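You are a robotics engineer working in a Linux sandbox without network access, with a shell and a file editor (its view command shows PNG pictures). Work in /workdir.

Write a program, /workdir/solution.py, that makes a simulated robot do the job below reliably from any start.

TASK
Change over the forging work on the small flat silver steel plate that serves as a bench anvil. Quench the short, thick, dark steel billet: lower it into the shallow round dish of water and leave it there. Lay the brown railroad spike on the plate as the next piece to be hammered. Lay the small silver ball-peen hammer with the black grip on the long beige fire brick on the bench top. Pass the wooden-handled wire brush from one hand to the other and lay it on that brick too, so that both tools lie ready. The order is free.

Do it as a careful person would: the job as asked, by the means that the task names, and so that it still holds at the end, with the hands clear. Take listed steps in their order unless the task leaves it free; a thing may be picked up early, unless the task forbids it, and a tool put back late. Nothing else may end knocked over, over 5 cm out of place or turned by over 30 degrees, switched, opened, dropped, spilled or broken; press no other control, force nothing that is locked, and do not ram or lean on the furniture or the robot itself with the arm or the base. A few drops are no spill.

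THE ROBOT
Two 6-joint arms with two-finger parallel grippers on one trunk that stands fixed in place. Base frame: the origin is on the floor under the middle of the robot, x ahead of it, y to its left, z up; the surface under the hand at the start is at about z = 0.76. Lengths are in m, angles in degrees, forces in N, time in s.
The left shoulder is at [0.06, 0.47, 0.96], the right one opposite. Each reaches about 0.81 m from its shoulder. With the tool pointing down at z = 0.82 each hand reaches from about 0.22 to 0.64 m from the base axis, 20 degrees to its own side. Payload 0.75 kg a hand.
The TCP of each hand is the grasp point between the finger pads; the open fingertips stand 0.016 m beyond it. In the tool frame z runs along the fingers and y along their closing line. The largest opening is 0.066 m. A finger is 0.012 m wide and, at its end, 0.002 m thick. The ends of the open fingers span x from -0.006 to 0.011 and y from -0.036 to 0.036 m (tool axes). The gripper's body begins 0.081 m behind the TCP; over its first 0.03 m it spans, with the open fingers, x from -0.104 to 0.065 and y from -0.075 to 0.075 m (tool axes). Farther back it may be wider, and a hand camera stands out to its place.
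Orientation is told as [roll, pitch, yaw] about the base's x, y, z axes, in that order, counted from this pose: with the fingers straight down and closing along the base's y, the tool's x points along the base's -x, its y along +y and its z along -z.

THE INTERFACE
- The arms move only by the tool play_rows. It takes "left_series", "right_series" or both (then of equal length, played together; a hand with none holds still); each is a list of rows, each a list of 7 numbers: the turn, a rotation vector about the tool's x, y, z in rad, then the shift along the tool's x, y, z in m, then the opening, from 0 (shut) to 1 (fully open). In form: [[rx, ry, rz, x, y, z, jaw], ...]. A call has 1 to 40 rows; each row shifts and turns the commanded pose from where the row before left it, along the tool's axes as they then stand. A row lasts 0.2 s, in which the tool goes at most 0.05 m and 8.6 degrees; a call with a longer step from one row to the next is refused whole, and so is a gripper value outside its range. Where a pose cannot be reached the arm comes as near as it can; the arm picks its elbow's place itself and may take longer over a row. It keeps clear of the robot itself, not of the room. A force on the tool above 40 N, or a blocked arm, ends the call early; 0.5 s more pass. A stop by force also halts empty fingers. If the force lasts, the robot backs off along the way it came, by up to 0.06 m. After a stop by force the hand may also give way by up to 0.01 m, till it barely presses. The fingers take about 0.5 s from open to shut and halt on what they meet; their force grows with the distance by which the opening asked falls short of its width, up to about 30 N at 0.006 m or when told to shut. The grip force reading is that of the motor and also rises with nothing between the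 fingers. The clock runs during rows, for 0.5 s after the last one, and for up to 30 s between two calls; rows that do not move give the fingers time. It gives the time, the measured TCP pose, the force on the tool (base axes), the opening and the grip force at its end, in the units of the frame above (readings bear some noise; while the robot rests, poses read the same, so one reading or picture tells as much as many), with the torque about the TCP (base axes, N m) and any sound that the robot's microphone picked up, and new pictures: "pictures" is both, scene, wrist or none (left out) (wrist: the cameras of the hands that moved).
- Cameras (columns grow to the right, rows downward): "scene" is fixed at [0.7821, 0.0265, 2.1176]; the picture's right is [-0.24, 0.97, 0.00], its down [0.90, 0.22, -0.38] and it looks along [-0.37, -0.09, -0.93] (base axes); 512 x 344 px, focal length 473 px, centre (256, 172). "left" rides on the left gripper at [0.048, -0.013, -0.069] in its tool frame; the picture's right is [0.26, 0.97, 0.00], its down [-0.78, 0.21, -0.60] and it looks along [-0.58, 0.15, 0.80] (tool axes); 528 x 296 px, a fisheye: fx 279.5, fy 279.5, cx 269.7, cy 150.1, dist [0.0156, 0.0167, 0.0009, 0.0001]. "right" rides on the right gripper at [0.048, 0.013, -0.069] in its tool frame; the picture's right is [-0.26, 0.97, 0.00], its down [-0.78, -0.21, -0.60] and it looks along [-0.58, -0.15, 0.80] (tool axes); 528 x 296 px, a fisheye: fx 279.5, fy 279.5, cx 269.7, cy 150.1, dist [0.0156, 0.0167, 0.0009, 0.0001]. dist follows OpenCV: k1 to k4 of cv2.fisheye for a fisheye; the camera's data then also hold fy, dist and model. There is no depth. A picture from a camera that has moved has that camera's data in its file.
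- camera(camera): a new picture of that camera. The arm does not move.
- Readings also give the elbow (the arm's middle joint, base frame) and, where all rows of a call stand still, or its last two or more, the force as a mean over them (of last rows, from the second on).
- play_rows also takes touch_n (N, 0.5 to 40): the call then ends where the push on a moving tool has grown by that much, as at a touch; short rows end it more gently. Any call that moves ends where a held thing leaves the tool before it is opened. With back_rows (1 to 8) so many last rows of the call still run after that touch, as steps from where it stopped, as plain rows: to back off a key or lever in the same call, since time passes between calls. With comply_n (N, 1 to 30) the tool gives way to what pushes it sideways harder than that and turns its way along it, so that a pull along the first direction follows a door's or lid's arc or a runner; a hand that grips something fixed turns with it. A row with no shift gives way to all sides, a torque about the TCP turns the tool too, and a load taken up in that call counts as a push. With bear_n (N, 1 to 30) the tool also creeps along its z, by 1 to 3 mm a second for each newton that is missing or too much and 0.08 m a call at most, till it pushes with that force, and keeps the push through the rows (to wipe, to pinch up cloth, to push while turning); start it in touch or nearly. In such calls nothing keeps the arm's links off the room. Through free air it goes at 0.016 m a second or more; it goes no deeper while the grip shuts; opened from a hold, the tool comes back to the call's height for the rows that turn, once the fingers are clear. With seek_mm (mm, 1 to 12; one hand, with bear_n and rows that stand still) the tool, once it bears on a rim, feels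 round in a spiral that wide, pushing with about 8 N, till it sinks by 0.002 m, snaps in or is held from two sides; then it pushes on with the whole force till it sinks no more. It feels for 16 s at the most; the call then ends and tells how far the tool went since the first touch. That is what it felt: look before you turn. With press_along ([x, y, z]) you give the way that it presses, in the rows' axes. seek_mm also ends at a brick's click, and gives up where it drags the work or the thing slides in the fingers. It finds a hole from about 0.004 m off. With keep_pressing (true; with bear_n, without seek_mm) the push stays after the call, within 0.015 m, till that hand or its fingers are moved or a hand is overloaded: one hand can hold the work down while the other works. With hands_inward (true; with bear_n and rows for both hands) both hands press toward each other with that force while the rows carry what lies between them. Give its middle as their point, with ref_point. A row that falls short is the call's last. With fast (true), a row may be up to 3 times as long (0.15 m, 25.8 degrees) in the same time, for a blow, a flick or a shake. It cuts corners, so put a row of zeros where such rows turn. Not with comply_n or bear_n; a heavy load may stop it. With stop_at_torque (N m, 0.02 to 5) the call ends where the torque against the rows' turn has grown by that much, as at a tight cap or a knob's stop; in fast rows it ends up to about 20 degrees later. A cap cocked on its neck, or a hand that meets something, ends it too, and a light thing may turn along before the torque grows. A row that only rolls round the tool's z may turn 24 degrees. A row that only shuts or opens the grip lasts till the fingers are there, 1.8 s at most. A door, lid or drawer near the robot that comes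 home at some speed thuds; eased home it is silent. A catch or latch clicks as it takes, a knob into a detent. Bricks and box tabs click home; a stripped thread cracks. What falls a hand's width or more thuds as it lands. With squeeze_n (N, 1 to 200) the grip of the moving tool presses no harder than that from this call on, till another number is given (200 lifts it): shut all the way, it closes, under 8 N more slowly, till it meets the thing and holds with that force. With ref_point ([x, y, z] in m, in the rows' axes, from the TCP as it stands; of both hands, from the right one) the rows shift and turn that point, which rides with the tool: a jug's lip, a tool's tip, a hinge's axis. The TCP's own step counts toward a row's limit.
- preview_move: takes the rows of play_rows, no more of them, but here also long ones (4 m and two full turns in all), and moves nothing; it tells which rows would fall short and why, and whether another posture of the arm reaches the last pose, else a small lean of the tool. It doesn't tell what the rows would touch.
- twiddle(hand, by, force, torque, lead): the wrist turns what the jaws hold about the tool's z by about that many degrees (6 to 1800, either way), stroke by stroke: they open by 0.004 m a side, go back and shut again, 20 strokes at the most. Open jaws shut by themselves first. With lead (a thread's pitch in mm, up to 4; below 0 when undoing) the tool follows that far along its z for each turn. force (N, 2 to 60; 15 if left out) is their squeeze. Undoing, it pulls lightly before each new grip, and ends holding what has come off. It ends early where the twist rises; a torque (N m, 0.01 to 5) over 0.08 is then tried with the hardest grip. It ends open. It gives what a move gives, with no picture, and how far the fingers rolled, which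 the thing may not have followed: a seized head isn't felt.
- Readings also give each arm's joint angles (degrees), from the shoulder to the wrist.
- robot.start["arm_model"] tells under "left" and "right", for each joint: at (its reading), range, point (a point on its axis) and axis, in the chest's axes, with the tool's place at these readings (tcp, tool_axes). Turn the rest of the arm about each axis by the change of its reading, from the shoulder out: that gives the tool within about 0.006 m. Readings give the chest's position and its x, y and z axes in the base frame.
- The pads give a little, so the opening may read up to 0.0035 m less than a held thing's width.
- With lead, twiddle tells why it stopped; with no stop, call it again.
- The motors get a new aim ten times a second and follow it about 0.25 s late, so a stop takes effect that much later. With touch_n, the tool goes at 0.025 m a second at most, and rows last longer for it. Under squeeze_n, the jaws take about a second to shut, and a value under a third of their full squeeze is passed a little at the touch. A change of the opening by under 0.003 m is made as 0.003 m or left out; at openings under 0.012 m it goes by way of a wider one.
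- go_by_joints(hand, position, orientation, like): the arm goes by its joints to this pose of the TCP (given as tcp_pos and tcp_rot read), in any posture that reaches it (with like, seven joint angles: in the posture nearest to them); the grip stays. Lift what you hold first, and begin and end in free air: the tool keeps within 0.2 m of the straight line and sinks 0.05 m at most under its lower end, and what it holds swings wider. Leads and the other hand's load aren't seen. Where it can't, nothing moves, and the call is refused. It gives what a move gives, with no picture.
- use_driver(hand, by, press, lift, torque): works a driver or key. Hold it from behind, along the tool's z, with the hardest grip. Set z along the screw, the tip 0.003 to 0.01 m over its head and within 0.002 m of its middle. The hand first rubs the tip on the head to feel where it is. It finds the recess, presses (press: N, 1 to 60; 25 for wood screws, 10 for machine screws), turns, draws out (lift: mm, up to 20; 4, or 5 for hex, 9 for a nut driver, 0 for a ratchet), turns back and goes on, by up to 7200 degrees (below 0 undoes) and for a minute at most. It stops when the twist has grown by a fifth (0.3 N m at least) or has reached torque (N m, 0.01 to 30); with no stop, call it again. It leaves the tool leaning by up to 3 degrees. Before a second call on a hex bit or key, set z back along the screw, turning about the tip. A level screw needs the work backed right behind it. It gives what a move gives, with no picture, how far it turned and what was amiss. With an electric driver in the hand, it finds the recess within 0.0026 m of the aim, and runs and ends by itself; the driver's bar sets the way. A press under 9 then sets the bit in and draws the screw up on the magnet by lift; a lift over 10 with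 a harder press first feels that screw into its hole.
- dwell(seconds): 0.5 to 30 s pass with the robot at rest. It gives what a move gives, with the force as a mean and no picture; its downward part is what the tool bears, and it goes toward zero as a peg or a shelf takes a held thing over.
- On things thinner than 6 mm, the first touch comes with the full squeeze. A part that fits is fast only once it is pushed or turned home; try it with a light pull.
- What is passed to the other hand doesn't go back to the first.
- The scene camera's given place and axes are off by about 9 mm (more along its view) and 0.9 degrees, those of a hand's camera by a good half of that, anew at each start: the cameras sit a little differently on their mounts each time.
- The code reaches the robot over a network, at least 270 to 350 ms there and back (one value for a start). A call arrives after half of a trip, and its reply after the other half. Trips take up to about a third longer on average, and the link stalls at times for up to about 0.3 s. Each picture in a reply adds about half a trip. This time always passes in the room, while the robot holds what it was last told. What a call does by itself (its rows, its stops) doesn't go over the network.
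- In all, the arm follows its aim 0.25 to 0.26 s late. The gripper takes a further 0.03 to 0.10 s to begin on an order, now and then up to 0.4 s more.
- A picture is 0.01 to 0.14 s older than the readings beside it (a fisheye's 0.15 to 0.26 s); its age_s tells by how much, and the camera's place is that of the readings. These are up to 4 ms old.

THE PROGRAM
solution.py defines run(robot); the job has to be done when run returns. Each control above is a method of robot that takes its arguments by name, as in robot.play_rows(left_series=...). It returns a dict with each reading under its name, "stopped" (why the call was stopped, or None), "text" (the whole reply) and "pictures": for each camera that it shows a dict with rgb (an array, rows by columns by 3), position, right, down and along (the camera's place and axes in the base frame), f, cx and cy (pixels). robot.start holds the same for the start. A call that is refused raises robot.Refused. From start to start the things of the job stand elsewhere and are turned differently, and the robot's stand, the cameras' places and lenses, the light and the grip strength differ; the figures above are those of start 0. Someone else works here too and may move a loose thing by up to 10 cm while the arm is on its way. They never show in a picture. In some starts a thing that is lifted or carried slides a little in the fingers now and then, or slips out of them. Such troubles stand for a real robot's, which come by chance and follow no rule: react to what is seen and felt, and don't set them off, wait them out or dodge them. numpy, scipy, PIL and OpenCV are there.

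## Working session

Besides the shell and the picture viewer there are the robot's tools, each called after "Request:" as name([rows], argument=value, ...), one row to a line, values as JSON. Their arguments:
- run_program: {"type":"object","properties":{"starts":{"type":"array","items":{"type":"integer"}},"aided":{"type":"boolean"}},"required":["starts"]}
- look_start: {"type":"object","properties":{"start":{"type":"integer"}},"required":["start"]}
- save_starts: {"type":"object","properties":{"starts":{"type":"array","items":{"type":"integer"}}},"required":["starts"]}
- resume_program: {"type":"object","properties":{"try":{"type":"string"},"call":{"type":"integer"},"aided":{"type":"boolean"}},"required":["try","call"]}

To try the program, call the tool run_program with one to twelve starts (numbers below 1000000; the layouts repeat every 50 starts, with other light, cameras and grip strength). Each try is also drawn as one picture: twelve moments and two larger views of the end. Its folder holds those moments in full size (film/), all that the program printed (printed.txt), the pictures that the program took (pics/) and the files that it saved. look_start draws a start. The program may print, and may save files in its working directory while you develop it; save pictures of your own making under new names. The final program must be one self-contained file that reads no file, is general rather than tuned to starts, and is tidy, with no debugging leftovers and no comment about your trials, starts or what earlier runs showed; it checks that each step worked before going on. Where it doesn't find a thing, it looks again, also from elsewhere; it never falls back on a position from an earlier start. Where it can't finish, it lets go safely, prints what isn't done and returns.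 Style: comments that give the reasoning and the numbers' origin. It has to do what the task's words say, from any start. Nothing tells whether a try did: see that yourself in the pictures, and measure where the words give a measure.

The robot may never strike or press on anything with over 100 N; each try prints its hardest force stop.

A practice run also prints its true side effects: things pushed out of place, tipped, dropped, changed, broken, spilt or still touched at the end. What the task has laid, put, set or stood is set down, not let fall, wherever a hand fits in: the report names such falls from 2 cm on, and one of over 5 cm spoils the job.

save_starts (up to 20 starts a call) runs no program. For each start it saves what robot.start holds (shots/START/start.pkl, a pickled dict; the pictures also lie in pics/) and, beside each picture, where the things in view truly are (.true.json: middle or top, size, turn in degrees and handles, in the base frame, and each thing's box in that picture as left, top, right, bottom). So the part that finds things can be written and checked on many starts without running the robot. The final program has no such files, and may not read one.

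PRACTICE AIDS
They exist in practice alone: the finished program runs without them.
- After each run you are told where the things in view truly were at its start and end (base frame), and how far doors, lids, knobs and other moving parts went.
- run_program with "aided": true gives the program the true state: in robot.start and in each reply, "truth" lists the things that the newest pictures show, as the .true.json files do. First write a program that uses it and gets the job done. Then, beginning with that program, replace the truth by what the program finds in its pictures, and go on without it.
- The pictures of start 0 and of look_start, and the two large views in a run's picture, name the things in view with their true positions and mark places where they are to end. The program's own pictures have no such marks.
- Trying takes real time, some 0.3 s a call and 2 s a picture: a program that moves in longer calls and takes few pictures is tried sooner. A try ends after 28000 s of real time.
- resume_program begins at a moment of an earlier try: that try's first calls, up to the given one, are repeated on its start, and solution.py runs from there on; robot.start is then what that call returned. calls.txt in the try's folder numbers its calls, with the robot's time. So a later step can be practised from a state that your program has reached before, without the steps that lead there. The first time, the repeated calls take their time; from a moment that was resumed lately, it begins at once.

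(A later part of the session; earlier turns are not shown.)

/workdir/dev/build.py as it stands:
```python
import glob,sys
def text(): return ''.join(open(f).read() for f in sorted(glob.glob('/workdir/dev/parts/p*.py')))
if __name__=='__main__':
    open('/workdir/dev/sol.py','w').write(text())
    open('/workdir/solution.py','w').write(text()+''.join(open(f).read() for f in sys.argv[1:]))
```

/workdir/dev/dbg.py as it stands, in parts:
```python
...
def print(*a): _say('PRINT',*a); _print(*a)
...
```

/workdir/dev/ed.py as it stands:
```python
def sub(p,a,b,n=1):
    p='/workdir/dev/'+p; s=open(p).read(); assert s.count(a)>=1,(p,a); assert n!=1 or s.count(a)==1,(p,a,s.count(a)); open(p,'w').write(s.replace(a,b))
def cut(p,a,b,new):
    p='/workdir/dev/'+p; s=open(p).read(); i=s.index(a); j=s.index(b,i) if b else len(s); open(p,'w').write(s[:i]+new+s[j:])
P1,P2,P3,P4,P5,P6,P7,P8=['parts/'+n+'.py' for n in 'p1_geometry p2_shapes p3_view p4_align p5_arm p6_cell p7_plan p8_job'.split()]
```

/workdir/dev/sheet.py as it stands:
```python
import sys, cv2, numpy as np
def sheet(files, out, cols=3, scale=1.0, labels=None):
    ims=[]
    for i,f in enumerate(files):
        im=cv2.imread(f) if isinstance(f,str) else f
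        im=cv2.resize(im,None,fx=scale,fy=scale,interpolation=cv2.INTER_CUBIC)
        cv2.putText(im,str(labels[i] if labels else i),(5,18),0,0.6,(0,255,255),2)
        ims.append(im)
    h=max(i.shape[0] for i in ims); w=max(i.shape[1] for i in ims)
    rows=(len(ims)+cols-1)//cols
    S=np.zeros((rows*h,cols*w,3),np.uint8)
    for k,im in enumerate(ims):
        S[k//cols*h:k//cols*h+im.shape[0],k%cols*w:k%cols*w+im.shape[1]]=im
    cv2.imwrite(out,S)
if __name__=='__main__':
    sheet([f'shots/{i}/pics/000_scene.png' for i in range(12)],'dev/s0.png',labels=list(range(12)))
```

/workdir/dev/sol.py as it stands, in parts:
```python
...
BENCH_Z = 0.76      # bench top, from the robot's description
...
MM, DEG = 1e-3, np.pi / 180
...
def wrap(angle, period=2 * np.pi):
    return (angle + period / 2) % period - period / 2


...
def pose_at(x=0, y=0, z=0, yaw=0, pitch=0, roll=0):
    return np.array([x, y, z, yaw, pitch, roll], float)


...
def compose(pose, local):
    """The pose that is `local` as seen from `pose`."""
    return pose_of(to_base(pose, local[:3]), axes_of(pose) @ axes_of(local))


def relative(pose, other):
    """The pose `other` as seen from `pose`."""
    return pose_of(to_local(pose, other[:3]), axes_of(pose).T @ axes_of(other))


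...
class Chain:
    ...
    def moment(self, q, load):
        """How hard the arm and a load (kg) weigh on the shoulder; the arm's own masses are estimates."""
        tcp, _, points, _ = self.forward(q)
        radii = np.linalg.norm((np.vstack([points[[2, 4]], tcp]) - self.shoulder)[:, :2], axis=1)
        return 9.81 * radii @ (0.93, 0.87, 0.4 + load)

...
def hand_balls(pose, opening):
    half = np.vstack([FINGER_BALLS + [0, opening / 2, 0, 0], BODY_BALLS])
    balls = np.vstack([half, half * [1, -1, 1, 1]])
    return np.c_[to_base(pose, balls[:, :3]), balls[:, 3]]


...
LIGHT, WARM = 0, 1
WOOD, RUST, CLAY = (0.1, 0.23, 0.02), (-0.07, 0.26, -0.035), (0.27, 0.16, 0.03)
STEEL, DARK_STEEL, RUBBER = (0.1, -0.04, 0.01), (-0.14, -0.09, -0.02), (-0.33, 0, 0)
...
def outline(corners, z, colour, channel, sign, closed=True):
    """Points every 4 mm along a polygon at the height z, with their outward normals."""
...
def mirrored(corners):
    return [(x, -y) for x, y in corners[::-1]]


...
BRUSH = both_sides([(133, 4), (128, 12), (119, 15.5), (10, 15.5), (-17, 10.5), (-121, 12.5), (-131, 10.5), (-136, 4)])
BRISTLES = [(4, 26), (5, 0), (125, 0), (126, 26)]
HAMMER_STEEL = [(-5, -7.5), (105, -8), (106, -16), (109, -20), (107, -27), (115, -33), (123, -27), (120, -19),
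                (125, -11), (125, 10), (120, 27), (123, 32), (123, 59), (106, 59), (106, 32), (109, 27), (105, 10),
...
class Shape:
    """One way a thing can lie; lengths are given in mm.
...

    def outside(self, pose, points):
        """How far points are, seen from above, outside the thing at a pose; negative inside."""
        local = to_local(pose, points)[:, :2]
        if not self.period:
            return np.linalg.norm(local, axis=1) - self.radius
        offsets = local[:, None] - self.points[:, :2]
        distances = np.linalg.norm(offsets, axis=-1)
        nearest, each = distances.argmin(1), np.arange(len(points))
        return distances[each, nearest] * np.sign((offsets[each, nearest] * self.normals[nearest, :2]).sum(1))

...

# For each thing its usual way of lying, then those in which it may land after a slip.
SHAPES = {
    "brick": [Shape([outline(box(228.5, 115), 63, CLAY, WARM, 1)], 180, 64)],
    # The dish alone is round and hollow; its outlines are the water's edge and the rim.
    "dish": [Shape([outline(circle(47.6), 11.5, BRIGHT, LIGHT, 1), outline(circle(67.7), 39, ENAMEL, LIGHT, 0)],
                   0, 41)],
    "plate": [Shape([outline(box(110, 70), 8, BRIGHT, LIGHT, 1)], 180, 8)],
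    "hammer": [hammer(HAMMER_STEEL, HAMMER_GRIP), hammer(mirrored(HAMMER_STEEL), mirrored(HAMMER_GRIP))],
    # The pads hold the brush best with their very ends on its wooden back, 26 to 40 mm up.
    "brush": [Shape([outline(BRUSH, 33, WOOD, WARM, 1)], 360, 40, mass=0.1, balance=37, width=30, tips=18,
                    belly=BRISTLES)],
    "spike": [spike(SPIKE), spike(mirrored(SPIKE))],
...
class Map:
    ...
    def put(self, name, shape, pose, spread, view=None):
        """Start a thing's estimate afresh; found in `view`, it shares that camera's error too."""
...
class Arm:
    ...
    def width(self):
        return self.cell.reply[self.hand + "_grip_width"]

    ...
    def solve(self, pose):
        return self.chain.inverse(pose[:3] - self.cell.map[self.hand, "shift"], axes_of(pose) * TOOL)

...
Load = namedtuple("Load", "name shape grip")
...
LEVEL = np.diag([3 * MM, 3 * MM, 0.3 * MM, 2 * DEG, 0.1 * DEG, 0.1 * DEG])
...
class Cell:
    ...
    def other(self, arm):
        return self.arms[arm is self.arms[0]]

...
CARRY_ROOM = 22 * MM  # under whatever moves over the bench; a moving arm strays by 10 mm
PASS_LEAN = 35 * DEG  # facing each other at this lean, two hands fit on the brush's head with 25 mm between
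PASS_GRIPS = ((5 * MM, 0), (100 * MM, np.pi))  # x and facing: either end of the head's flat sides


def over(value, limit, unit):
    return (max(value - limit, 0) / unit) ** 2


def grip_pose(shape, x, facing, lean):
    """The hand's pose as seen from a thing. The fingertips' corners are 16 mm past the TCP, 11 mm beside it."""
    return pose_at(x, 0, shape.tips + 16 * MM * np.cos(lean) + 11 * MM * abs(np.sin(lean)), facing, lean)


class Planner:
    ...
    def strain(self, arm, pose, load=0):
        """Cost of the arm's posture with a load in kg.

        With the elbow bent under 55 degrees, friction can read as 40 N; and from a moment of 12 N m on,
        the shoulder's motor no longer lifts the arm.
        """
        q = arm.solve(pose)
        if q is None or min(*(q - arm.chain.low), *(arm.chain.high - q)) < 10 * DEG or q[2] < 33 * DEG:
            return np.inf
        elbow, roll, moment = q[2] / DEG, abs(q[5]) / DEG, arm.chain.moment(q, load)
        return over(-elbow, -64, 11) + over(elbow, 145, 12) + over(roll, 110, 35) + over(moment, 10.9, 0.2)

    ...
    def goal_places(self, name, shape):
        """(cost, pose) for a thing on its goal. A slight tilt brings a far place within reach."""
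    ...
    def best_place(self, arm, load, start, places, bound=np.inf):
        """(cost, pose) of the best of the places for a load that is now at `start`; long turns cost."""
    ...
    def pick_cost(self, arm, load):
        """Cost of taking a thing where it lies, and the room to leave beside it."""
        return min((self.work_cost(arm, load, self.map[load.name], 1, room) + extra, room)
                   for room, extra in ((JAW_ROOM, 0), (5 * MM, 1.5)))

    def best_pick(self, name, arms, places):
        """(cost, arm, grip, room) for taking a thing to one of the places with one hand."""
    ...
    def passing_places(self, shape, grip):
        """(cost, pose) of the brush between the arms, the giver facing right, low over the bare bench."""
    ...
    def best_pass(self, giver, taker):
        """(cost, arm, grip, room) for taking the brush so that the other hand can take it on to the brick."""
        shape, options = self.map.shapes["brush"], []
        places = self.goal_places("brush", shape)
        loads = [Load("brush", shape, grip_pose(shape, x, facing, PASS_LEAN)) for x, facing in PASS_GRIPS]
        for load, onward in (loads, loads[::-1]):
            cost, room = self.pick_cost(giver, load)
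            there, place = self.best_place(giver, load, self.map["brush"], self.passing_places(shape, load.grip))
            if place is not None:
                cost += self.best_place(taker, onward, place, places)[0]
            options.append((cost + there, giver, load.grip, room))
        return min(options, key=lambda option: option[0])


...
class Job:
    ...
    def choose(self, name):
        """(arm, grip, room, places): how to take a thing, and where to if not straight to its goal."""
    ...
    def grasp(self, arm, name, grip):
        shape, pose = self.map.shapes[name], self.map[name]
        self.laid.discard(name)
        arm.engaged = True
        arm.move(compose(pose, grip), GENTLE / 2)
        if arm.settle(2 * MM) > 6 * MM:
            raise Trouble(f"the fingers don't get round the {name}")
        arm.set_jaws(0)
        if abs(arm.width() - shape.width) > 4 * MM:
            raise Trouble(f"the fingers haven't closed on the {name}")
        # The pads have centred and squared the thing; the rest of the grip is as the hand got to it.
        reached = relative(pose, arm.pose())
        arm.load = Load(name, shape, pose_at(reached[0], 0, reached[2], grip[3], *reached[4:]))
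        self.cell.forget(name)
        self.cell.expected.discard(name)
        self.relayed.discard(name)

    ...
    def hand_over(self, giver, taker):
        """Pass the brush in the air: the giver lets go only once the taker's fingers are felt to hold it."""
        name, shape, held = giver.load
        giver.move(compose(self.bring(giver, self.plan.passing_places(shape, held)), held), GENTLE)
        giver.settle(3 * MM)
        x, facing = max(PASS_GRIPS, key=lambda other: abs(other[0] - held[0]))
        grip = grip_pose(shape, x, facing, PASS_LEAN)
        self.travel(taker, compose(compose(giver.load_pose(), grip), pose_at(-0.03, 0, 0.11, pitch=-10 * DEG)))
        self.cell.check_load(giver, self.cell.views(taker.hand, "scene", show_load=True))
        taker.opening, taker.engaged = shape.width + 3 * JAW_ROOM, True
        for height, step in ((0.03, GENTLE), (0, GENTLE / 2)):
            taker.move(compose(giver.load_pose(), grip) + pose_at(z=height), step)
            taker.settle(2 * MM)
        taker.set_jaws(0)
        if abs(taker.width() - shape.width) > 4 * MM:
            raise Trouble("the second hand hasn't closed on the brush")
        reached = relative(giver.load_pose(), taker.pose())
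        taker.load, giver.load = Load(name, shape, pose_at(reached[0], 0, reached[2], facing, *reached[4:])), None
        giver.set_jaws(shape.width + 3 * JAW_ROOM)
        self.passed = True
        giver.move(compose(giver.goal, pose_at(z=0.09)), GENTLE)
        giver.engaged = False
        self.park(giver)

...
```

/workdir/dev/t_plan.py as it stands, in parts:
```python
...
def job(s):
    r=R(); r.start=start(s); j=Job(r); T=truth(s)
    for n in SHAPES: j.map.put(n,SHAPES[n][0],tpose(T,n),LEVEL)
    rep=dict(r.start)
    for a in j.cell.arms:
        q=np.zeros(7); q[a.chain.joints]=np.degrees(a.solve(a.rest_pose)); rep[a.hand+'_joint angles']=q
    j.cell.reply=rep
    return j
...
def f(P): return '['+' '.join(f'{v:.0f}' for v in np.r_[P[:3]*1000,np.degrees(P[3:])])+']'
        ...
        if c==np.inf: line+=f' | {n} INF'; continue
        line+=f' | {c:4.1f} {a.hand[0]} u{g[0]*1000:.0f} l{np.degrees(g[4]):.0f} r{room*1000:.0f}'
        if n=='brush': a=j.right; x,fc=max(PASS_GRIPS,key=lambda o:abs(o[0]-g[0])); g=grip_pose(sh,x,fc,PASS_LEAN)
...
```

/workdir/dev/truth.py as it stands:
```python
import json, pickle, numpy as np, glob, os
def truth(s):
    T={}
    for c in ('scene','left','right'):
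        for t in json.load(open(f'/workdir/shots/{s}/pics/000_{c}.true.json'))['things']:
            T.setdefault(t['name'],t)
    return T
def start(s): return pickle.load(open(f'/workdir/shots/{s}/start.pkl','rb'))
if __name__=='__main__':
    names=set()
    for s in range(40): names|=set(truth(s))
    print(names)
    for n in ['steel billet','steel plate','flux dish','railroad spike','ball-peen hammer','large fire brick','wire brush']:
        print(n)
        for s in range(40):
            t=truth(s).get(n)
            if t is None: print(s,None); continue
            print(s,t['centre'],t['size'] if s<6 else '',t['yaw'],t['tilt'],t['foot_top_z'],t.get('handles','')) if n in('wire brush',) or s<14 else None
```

View /workdir/dev/a.png

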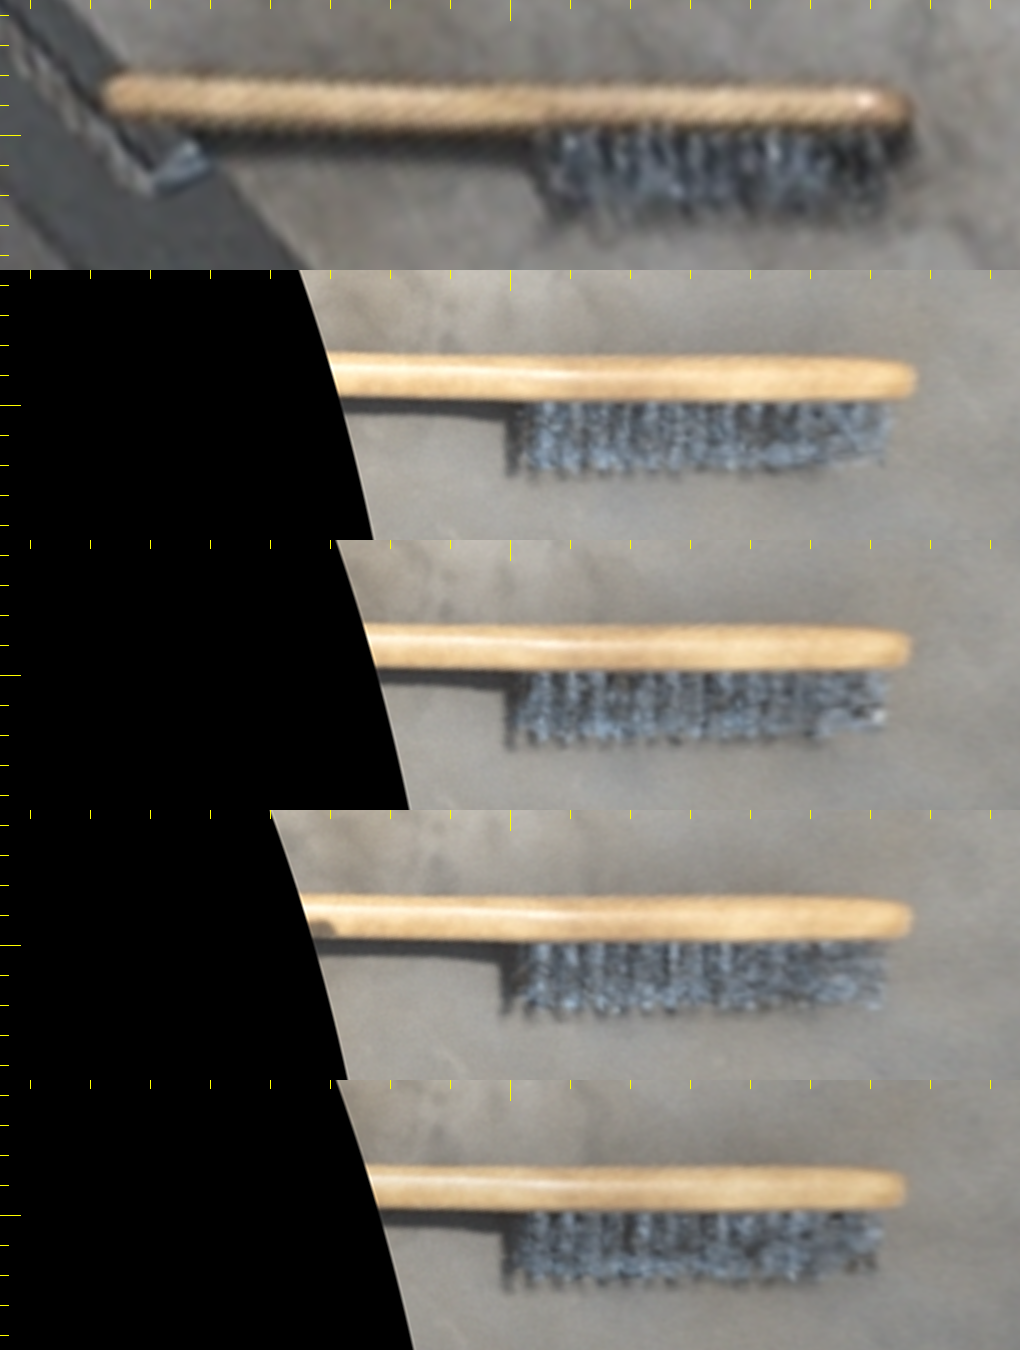

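```bash
cd /workdir/dev; rm -rf old/parts_v5; cp -r parts old/parts_v5; cat > edit7.py <<'E'
from ed import *
# shapes
sub(P2,'''BRISTLES = [(4, 26), (5, 0), (125, 0), (126, 26)]
''','''BRUSH_BELLY = [(4, 26), (5, 0), (125, 0), (126, 26)]
BRUSH_FLANK = [(-136, 9), (-131, 4.5), (128, 4.5), (133, 9), (133, 15), (128, 19.5), (-131, 19.5), (-136, 15)]
BRISTLES = [(4, 2), (4, -20), (125, -20), (125, 2)]
''')
sub(P2,'''# For each thing its usual way''','''def toppled_brush(wood, bristles):
    outlines = [outline(wood, 25, WOOD, WARM, 1), outline(bristles, 22, DARK_STEEL, WARM, 0, closed=False)]
    return Shape(outlines, 360, 31, mass=0.1, balance=37, width=40, tips=6)


# For each thing its usual way''')
sub(P2,'''    # The pads hold the brush best with their very ends on its wooden back, 26 to 40 mm up.
    "brush": [Shape([outline(BRUSH, 33, WOOD, WARM, 1)], 360, 40, mass=0.1, balance=37, width=30, tips=18,
                    belly=BRISTLES)],''','''    # Standing on its bristles, the brush is held by its wooden back, 26 to 40 mm up.
    "brush": [Shape([outline(BRUSH, 33, WOOD, WARM, 1)], 360, 40, mass=0.1, balance=37, width=30, tips=15,
                    belly=BRUSH_BELLY),
              toppled_brush(BRUSH_FLANK, BRISTLES), toppled_brush(mirrored(BRUSH_FLANK), mirrored(BRISTLES))],''')
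sub(P2,'''    def outside(self, pose, points):''','''    def fits(self, opening):
        """Whether shut jaws read right for this thing: less where the pads give or it has rolled over."""
        return -8 * MM < opening - self.width < 4 * MM

    def outside(self, pose, points):''')
# planner
sub(P7,'''PASS_LEAN = 35 * DEG  # facing each other at this lean, two hands fit on the brush's head with 25 mm between
PASS_GRIPS = ((5 * MM, 0), (100 * MM, np.pi))  # x and facing: either end of the head's flat sides
''','''# The grips (x, facing, lean) for passing the brush. Leaning apart, both hands fit within 45 mm of its centre
# of mass; from 60 mm on it pivots in a weak grip. The hand over the handle leans less, for its camera's sake.
PASS_GRIPS = ((10 * MM, 0, 35 * DEG), (80 * MM, np.pi, 46 * DEG))
''')
sub(P7,'''grip_pose(shape, x, facing, PASS_LEAN)) for x, facing in PASS_GRIPS]''','''grip_pose(shape, *end)) for end in PASS_GRIPS]''')
sub(P7,'''        With the elbow bent under 55 degrees, friction can read as 40 N; and from a moment of 12 N m on,
        the shoulder's motor no longer lifts the arm.
''','''        With the elbow bent under 55 degrees, friction can read as 40 N; a straight wrist can't turn every
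        way; and from a moment of 12 N m on, the shoulder's motor no longer lifts the arm.
''')
sub(P7,'''        elbow, roll, moment = q[2] / DEG, abs(q[5]) / DEG, arm.chain.moment(q, load)
        return over(-elbow, -64, 11) + over(elbow, 145, 12) + over(roll, 110, 35) + over(moment, 10.9, 0.2)''',
'''        elbow, _, wrist, roll = np.abs(q[2:]) / DEG
        return (over(-elbow, -64, 11) + over(elbow, 145, 12) + over(-wrist, -20, 5) + over(roll, 110, 35)
                + over(arm.chain.moment(q, load), 10.9, 0.2))''')
sub(P8,'''        x, facing = max(PASS_GRIPS, key=lambda other: abs(other[0] - held[0]))
        grip = grip_pose(shape, x, facing, PASS_LEAN)
''','''        grip = grip_pose(shape, *max(PASS_GRIPS, key=lambda end: abs(end[0] - held[0])))
''')
sub(P8,'pose_at(reached[0], 0, reached[2], facing, *reached[4:])','pose_at(reached[0], 0, reached[2], grip[3], *reached[4:])')
sub(P8,'if abs(arm.width() - shape.width) > 4 * MM:','if not shape.fits(arm.width()):')
sub(P8,'if abs(taker.width() - shape.width) > 4 * MM:','if not shape.fits(taker.width()):')
E
python3 edit7.py; cat > t_plan3.py <<'E'
from t_plan import *
import sol
def wr(a,P): q=np.degrees(a.solve(P)); return f'e{q[2]:.0f} w{q[4]:.0f} r{q[5]:.0f}'
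var=int(sys.argv[1])
for s in map(int,sys.argv[2:]) if sys.argv[2:] else range(40):
    j=job(s); line=f'{s:2d}'; t0=time.time(); P=j.plan
    n='hammer'; sh=SHAPES[n][0]; places=P.goal_places(n,sh); c,a,g,room=P.best_pick(n,j.cell.arms,places)
    p=P.best_place(a,Load(n,sh,g),j.map[n],places)[1]; j.map.put(n,sh,pose_at(*p[:2],BENCH_Z+.064,p[3]),LEVEL); line+=f' ham {c:.1f}'
    n='brush'; sh=SHAPES[n][var]; j.map.put(n,sh,j.map[n],LEVEL)
    for k in range(2):
        c,a,g,room=P.best_pass(j.left,j.right); line+=f' | {c:4.1f}'
        a,g,room,places=j.choose(n); ld=Load(n,sh,g)
        line+=f' {a.hand[0]} x{g[0]*1000:.0f} pick {P.pick_cost(a,ld)[0]:.1f} {wr(a,compose(j.map[n],g))}'
        if not places: break
        p=P.best_place(a,ld,j.map[n],places)[1]; j.map.put(n,sh,p,LEVEL); j.relayed.add(n); line+=f' RELAY {f(p)}'
    c,p=P.best_place(a,ld,j.map[n],P.passing_places(sh,g)); g2=grip_pose(sh,*max(PASS_GRIPS,key=lambda e:abs(e[0]-g[0])))
    line+=f' pass {c:.1f} {f(p)} {wr(a,compose(p,g))} / {P.strain(j.right,compose(p,g2)):.1f} {wr(j.right,compose(p,g2))}'
    c,p=P.best_place(j.right,Load(n,sh,g2),p,P.goal_places(n,sh)); rel=relative(j.map['brick'],p)
    line+=f' lay {c:.1f} {wr(j.right,compose(p,g2))} v{rel[1]*1000:.0f} s{np.degrees(wrap(rel[3],np.pi)):.0f} t{np.degrees(np.abs(rel[4:]).max()):.0f}'
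    print(line,round(time.time()-t0),flush=True)
E
python3 build.py; (python3 t_plan3.py 0 $(seq 0 19) > /tmp/a.txt 2>&1 & python3 t_plan3.py 0 $(seq 20 39) > /tmp/b.txt 2>&1; wait); cat /tmp/a.txt /tmp/b.txt
```

```text
 0 ham 0.1 |  5.5 l x80 pick 3.0 e148 w42 r-162 pass 1.4 [330 -80 806 90 -0 0] e102 w28 r-103 / 0.0 e110 w30 r-86 lay 1.1 e108 w37 r-89 v31 s0 t0 1
 1 ham 0.0 |  4.1 l x10 pick 0.2 e132 w24 r-124 pass 0.8 [360 20 806 -90 -0 0] e93 w34 r-73 / 0.0 e108 w34 r-111 lay 3.1 e62 w78 r-116 v-31 s0 t6 2
 2 ham 0.5 |  1.8 l x10 pick 0.0 e123 w21 r-112 pass 0.8 [360 20 806 -90 -0 0] e92 w34 r-72 / 0.0 e108 w34 r-112 lay 1.0 e120 w38 r118 v-31 s0 t0 1
 3 ham 0.1 |  5.4 l x10 pick 0.4 e139 w27 r-133 pass 0.8 [360 20 806 -90 -0 0] e93 w34 r-72 / 0.0 e108 w34 r-111 lay 4.1 e58 w88 r-125 v31 s0 t6 1
 4 ham 0.7 |  3.5 l x80 pick 1.6 e133 w45 r-148 pass 0.6 [390 -140 790 90 -0 0] e77 w33 r-85 / 0.0 e108 w36 r-98 lay 1.4 e97 w32 r68 v-31 s0 t0 1
 5 ham 1.4 | 16.1 l x37 pick 0.0 e99 w40 r-27 RELAY [360 280 760 300 0 0] | 16.1 l x10 pick 0.5 e139 w21 r-135 pass 0.8 [360 20 806 -90 -0 0] e93 w34 r-72 / 0.0 e108 w34 r-112 lay 14.8 e52 w74 r-115 v39 s-7 t12 4
 6 ham 0.3 |  4.5 l x10 pick 1.1 e139 w27 r-133 pass 0.8 [360 20 806 -90 -0 0] e93 w34 r-72 / 0.0 e108 w34 r-112 lay 2.6 e64 w74 r106 v-31 s0 t0 1
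 7 ham 0.0 |  1.9 l x10 pick 0.4 e136 w30 r-132 pass 0.8 [360 20 806 -90 -0 0] e93 w34 r-72 / 0.0 e108 w34 r-112 lay 0.7 e112 w49 r-119 v31 s0 t0 1
 8 ham 0.0 |  1.6 l x10 pick 0.2 e132 w24 r-124 pass 0.8 [360 20 806 -90 -0 0] e93 w34 r-72 / 0.0 e108 w34 r-111 lay 0.7 e71 w70 r-108 v31 s0 t0 1
 9 ham 0.2 |  5.5 l x10 pick 0.1 e124 w24 r-114 pass 0.8 [360 20 806 -90 -0 0] e93 w34 r-72 / 0.0 e108 w34 r-112 lay 4.7 e130 w16 r125 v31 s0 t6 1
10 ham 0.2 |  3.6 l x10 pick 0.0 e117 w21 r-103 pass 0.8 [360 20 806 -90 -0 0] e93 w34 r-72 / 0.0 e108 w34 r-112 lay 2.8 e75 w78 r117 v-31 s0 t0 1
11 ham 0.6 |  2.1 l x10 pick 0.0 e127 w22 r-117 pass 0.8 [360 20 806 -90 -0 0] e93 w34 r-72 / 0.0 e108 w34 r-111 lay 1.2 e111 w52 r120 v-31 s0 t0 1
12 ham 0.1 |  inf l x37 pick 0.0 e130 w25 r-10 RELAY [360 280 760 330 0 0] | 15.7 l x10 pick 14.2 e142 w-12 r-6 pass 0.9 [360 20 806 -90 -0 0] e92 w34 r-72 / 0.0 e108 w34 r-112 lay 0.7 e68 w70 r-106 v31 s0 t0 3
13 ham 0.0 |  1.5 l x10 pick 0.0 e123 w21 r-112 pass 0.8 [360 20 806 -90 -0 0] e93 w34 r-72 / 0.0 e108 w34 r-112 lay 0.7 e115 w45 r-118 v31 s0 t0 1
14 ham 0.2 |  3.3 l x10 pick 0.8 e109 w60 r135 pass 1.7 [360 20 806 -90 -0 0] e93 w34 r-72 / 0.0 e108 w34 r-111 lay 0.7 e65 w71 r-104 v31 s-0 t0 1
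15 ham 0.1 |  1.4 l x10 pick 0.0 e114 w20 r-96 pass 0.8 [360 20 806 -90 -0 0] e93 w34 r-72 / 0.0 e108 w34 r-112 lay 0.6 e84 w56 r-105 v31 s0 t0 1
16 ham 0.0 |  2.8 l x10 pick 0.1 e127 w19 r-116 pass 0.8 [360 20 806 -90 -0 0] e93 w34 r-72 / 0.0 e108 w34 r-111 lay 1.9 e58 w87 r-115 v31 s0 t0 1
17 ham 0.3 |  5.8 l x80 pick 2.6 e145 w45 r-159 pass 0.8 [360 -80 806 90 -0 0] e97 w31 r-100 / 0.0 e104 w33 r-85 lay 2.4 e118 w16 r54 v-29 s-7 t0 1
18 ham 0.1 |  4.6 l x10 pick 1.9 e125 w57 r147 pass 1.9 [360 20 806 -90 -0 0] e92 w34 r-72 / 0.0 e108 w34 r-111 lay 0.9 e76 w80 r-120 v31 s0 t0 1
19 ham 0.2 |  1.2 l x10 pick 0.0 e123 w21 r-112 pass 0.6 [330 20 790 -90 -0 0] e98 w29 r-76 / 0.1 e114 w31 r-120 lay 0.6 e78 w59 r-103 v-31 s0 t0 1
20 ham 0.1 |  4.3 l x10 pick 0.2 e132 w24 r-124 pass 1.4 [330 20 806 -90 -0 0] e98 w31 r-72 / 0.0 e114 w31 r-116 lay 2.7 e69 w81 r117 v31 s0 t0 1
21 ham 0.1 |  6.1 l x10 pick 0.2 e132 w24 r-124 pass 0.8 [360 20 806 -90 -0 0] e93 w34 r-72 / 0.0 e108 w34 r-111 lay 5.1 e57 w81 r-109 v33 s-7 t0 2
22 ham 0.3 |  4.1 l x80 pick 2.2 e135 w52 r-152 pass 0.9 [360 -80 806 90 -0 0] e97 w31 r-100 / 0.0 e104 w33 r-85 lay 1.1 e82 w60 r98 v31 s0 t0 1
23 ham 0.3 |  1.2 l x10 pick 0.0 e114 w22 r-100 pass 0.6 [330 20 790 -90 -0 0] e98 w29 r-76 / 0.1 e114 w31 r-120 lay 0.6 e111 w22 r-104 v-31 s0 t0 1
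24 ham 0.1 |  6.1 l x80 pick 4.0 e144 w50 r-159 pass 0.9 [360 -80 806 90 -0 0] e97 w31 r-99 / 0.0 e104 w33 r-85 lay 1.2 e111 w18 r-49 v31 s0 t0 1
25 ham 0.3 |  4.5 l x10 pick 0.7 e144 w28 r-139 pass 1.4 [330 20 806 -90 -0 0] e98 w31 r-72 / 0.0 e114 w31 r-116 lay 2.5 e70 w69 r106 v31 s0 t0 2
26 ham 0.1 |  2.4 l x10 pick 0.1 e131 w21 r-123 pass 1.1 [330 80 790 -90 -0 0] e110 w29 r-90 / 0.0 e103 w28 r-108 lay 1.2 e100 w72 r-128 v31 s0 t0 1
27 ham 1.0 |  4.1 l x80 pick 2.7 e145 w38 r-161 pass 0.6 [330 -80 790 90 -0 0] e103 w28 r-108 / 0.0 e110 w29 r-90 lay 0.9 e73 w53 r80 v31 s0 t0 2
28 ham 0.1 |  3.8 l x10 pick 0.2 e131 w28 r-125 pass 0.8 [360 20 806 -90 -0 0] e93 w34 r-72 / 0.0 e108 w34 r-111 lay 2.9 e75 w80 r120 v-31 s0 t0 1
29 ham 0.6 |  9.2 l x37 pick 0.0 e130 w25 r-11 RELAY [360 280 760 90 0 0] |  5.4 l x10 pick 2.2 e103 w71 r149 pass 2.2 [360 20 806 -90 -0 0] e93 w34 r-72 / 0.0 e108 w34 r-111 lay 0.9 e119 w33 r115 v-31 s0 t0 3
30 ham 0.1 |  5.9 l x80 pick 2.6 e146 w42 r-160 pass 1.9 [330 -140 806 90 -0 0] e89 w27 r-87 / 0.0 e120 w31 r-98 lay 1.3 e85 w66 r109 v-31 s0 t0 2
31 ham 0.1 |  4.2 l x80 pick 1.9 e137 w34 r-153 pass 0.8 [360 -80 806 90 -0 0] e97 w31 r-99 / 0.0 e104 w33 r-85 lay 1.6 e119 w17 r-59 v31 s0 t0 1
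32 ham 0.1 |  2.9 l x10 pick 1.1 e135 w46 r-142 pass 0.9 [360 20 806 -90 -0 0] e93 w34 r-72 / 0.0 e108 w34 r-112 lay 0.8 e70 w81 r-118 v-31 s0 t0 1
33 ham 0.0 |  5.7 l x80 pick 3.8 e151 w44 r-165 pass 0.8 [360 -80 806 90 -0 0] e97 w31 r-100 / 0.0 e104 w33 r-85 lay 1.1 e86 w57 r-98 v-31 s0 t0 1
34 ham 0.3 |  4.6 l x80 pick 3.0 e148 w45 r-161 pass 0.4 [360 -80 798 90 -0 0] e97 w31 r-101 / 0.0 e105 w32 r-87 lay 1.2 e68 w66 r95 v-31 s0 t0 1
AttributeError: 'NoneType' object has no attribute 'degrees'

The above exception was the direct cause of the following exception:

Traceback (most recent call last):
  File "/workdir/dev/t_plan3.py", line 17, in <module>
    line+=f' pass {c:.1f} {f(p)} {wr(a,compose(p,g))} / {P.strain(j.right,compose(p,g2)):.1f} {wr(j.right,compose(p,g2))}'
                                                                                               ~~^^^^^^^^^^^^^^^^^^^^^^^
  File "/workdir/dev/t_plan3.py", line 3, in wr
    def wr(a,P): q=np.degrees(a.solve(P)); return f'e{q[2]:.0f} w{q[4]:.0f} r{q[5]:.0f}'
                   ~~~~~~~~~~^^^^^^^^^^^^
TypeError: loop of ufunc does not support argument 0 of type NoneType which has no callable degrees method
```

```bash
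cd /workdir/dev; python3 - <<'E'
from common import *
sh=SHAPES['brush'][0]
def G(x,f,l,sh=sh): return grip_pose(sh,x*MM,f,l*DEG)
def apart(a,b):
    A=hand_balls(a,.057);B=hand_balls(b,.057)
    return (np.linalg.norm(A[:,None,:3]-B[:,:3],axis=-1)-A[:,3:]-B[:,3]).min()*1000
def own(g,sh):
    B=hand_balls(g,.057); B=B[B[:,3]>12*MM]; out=sh.outside(pose_at(),B[:,:3])
    return (np.hypot(np.maximum(out,0),np.maximum(B[:,2]-sh.top,0))-B[:,3]).min()*1000,(B[:,2]-B[:,3]).min()*1000
T=[(0,l) for l in (20,28,35,40)]+[(np.pi,-l) for l in (0,10,20,25,30)]
H=[(np.pi,l) for l in (20,28,35,40,46)]+[(0,-l) for l in (0,10,20,25,30,35)]
print('          ',[f'{l:4d}' for f,l in H])
for t in T: print(f'{t[1]:4d}',np.round(own(G(10,*t),sh)),np.round(own(G(10,*t,SHAPES['brush'][1]),SHAPES['brush'][1])),[f'{apart(G(10,*t),G(80,*h)):4.0f}' for h in H])
print([np.round(own(G(80,*h),sh)) for h in H])
E
```

```text
           ['  20', '  28', '  35', '  40', '  46', '   0', ' -10', ' -20', ' -25', ' -30', ' -35']
  20 [33. 65.] [30. 56.] [' -44', ' -60', ' -49', ' -37', ' -23', ' -53', ' -29', '  -6', '  -1', '  -0', '   3']
  28 [25. 63.] [25. 54.] [' -60', ' -49', ' -31', ' -19', '  -4', ' -34', ' -10', '   9', '  11', '  14', '  19']
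  35 [14. 54.] [14. 45.] [' -49', ' -31', ' -14', '  -1', '  14', ' -16', '   8', '  19', '  23', '  27', '  33']
  40 [ 6. 46.] [ 6. 37.] [' -37', ' -19', '  -1', '  11', '  26', '  -4', '  20', '  27', '  31', '  37', '  42']
   0 [32. 66.] [30. 57.] [' -53', ' -34', ' -16', '  -4', '  11', ' -28', ' -15', '  -8', '  -7', '  -4', '   0']
 -10 [34. 67.] [31. 58.] [' -29', ' -10', '   8', '  20', '  31', ' -15', ' -17', ' -17', '  -9', '  -1', '   7']
 -20 [33. 65.] [30. 56.] ['  -6', '   9', '  19', '  27', '  37', '  -8', ' -17', '  -4', '   4', '  12', '  21']
 -25 [26. 64.] [26. 55.] ['  -1', '  11', '  23', '  31', '  42', '  -7', '  -9', '   4', '  12', '  20', '  29']
 -30 [14. 54.] [14. 45.] ['  -0', '  14', '  27', '  37', '  42', '  -4', '  -1', '  12', '  20', '  28', '  37']
[array([32., 65.]), array([30., 63.]), array([27., 54.]), array([24., 46.]), array([21., 36.]), array([32., 66.]), array([33., 67.]), array([32., 65.]), array([31., 64.]), array([29., 54.]), array([27., 42.])]
```

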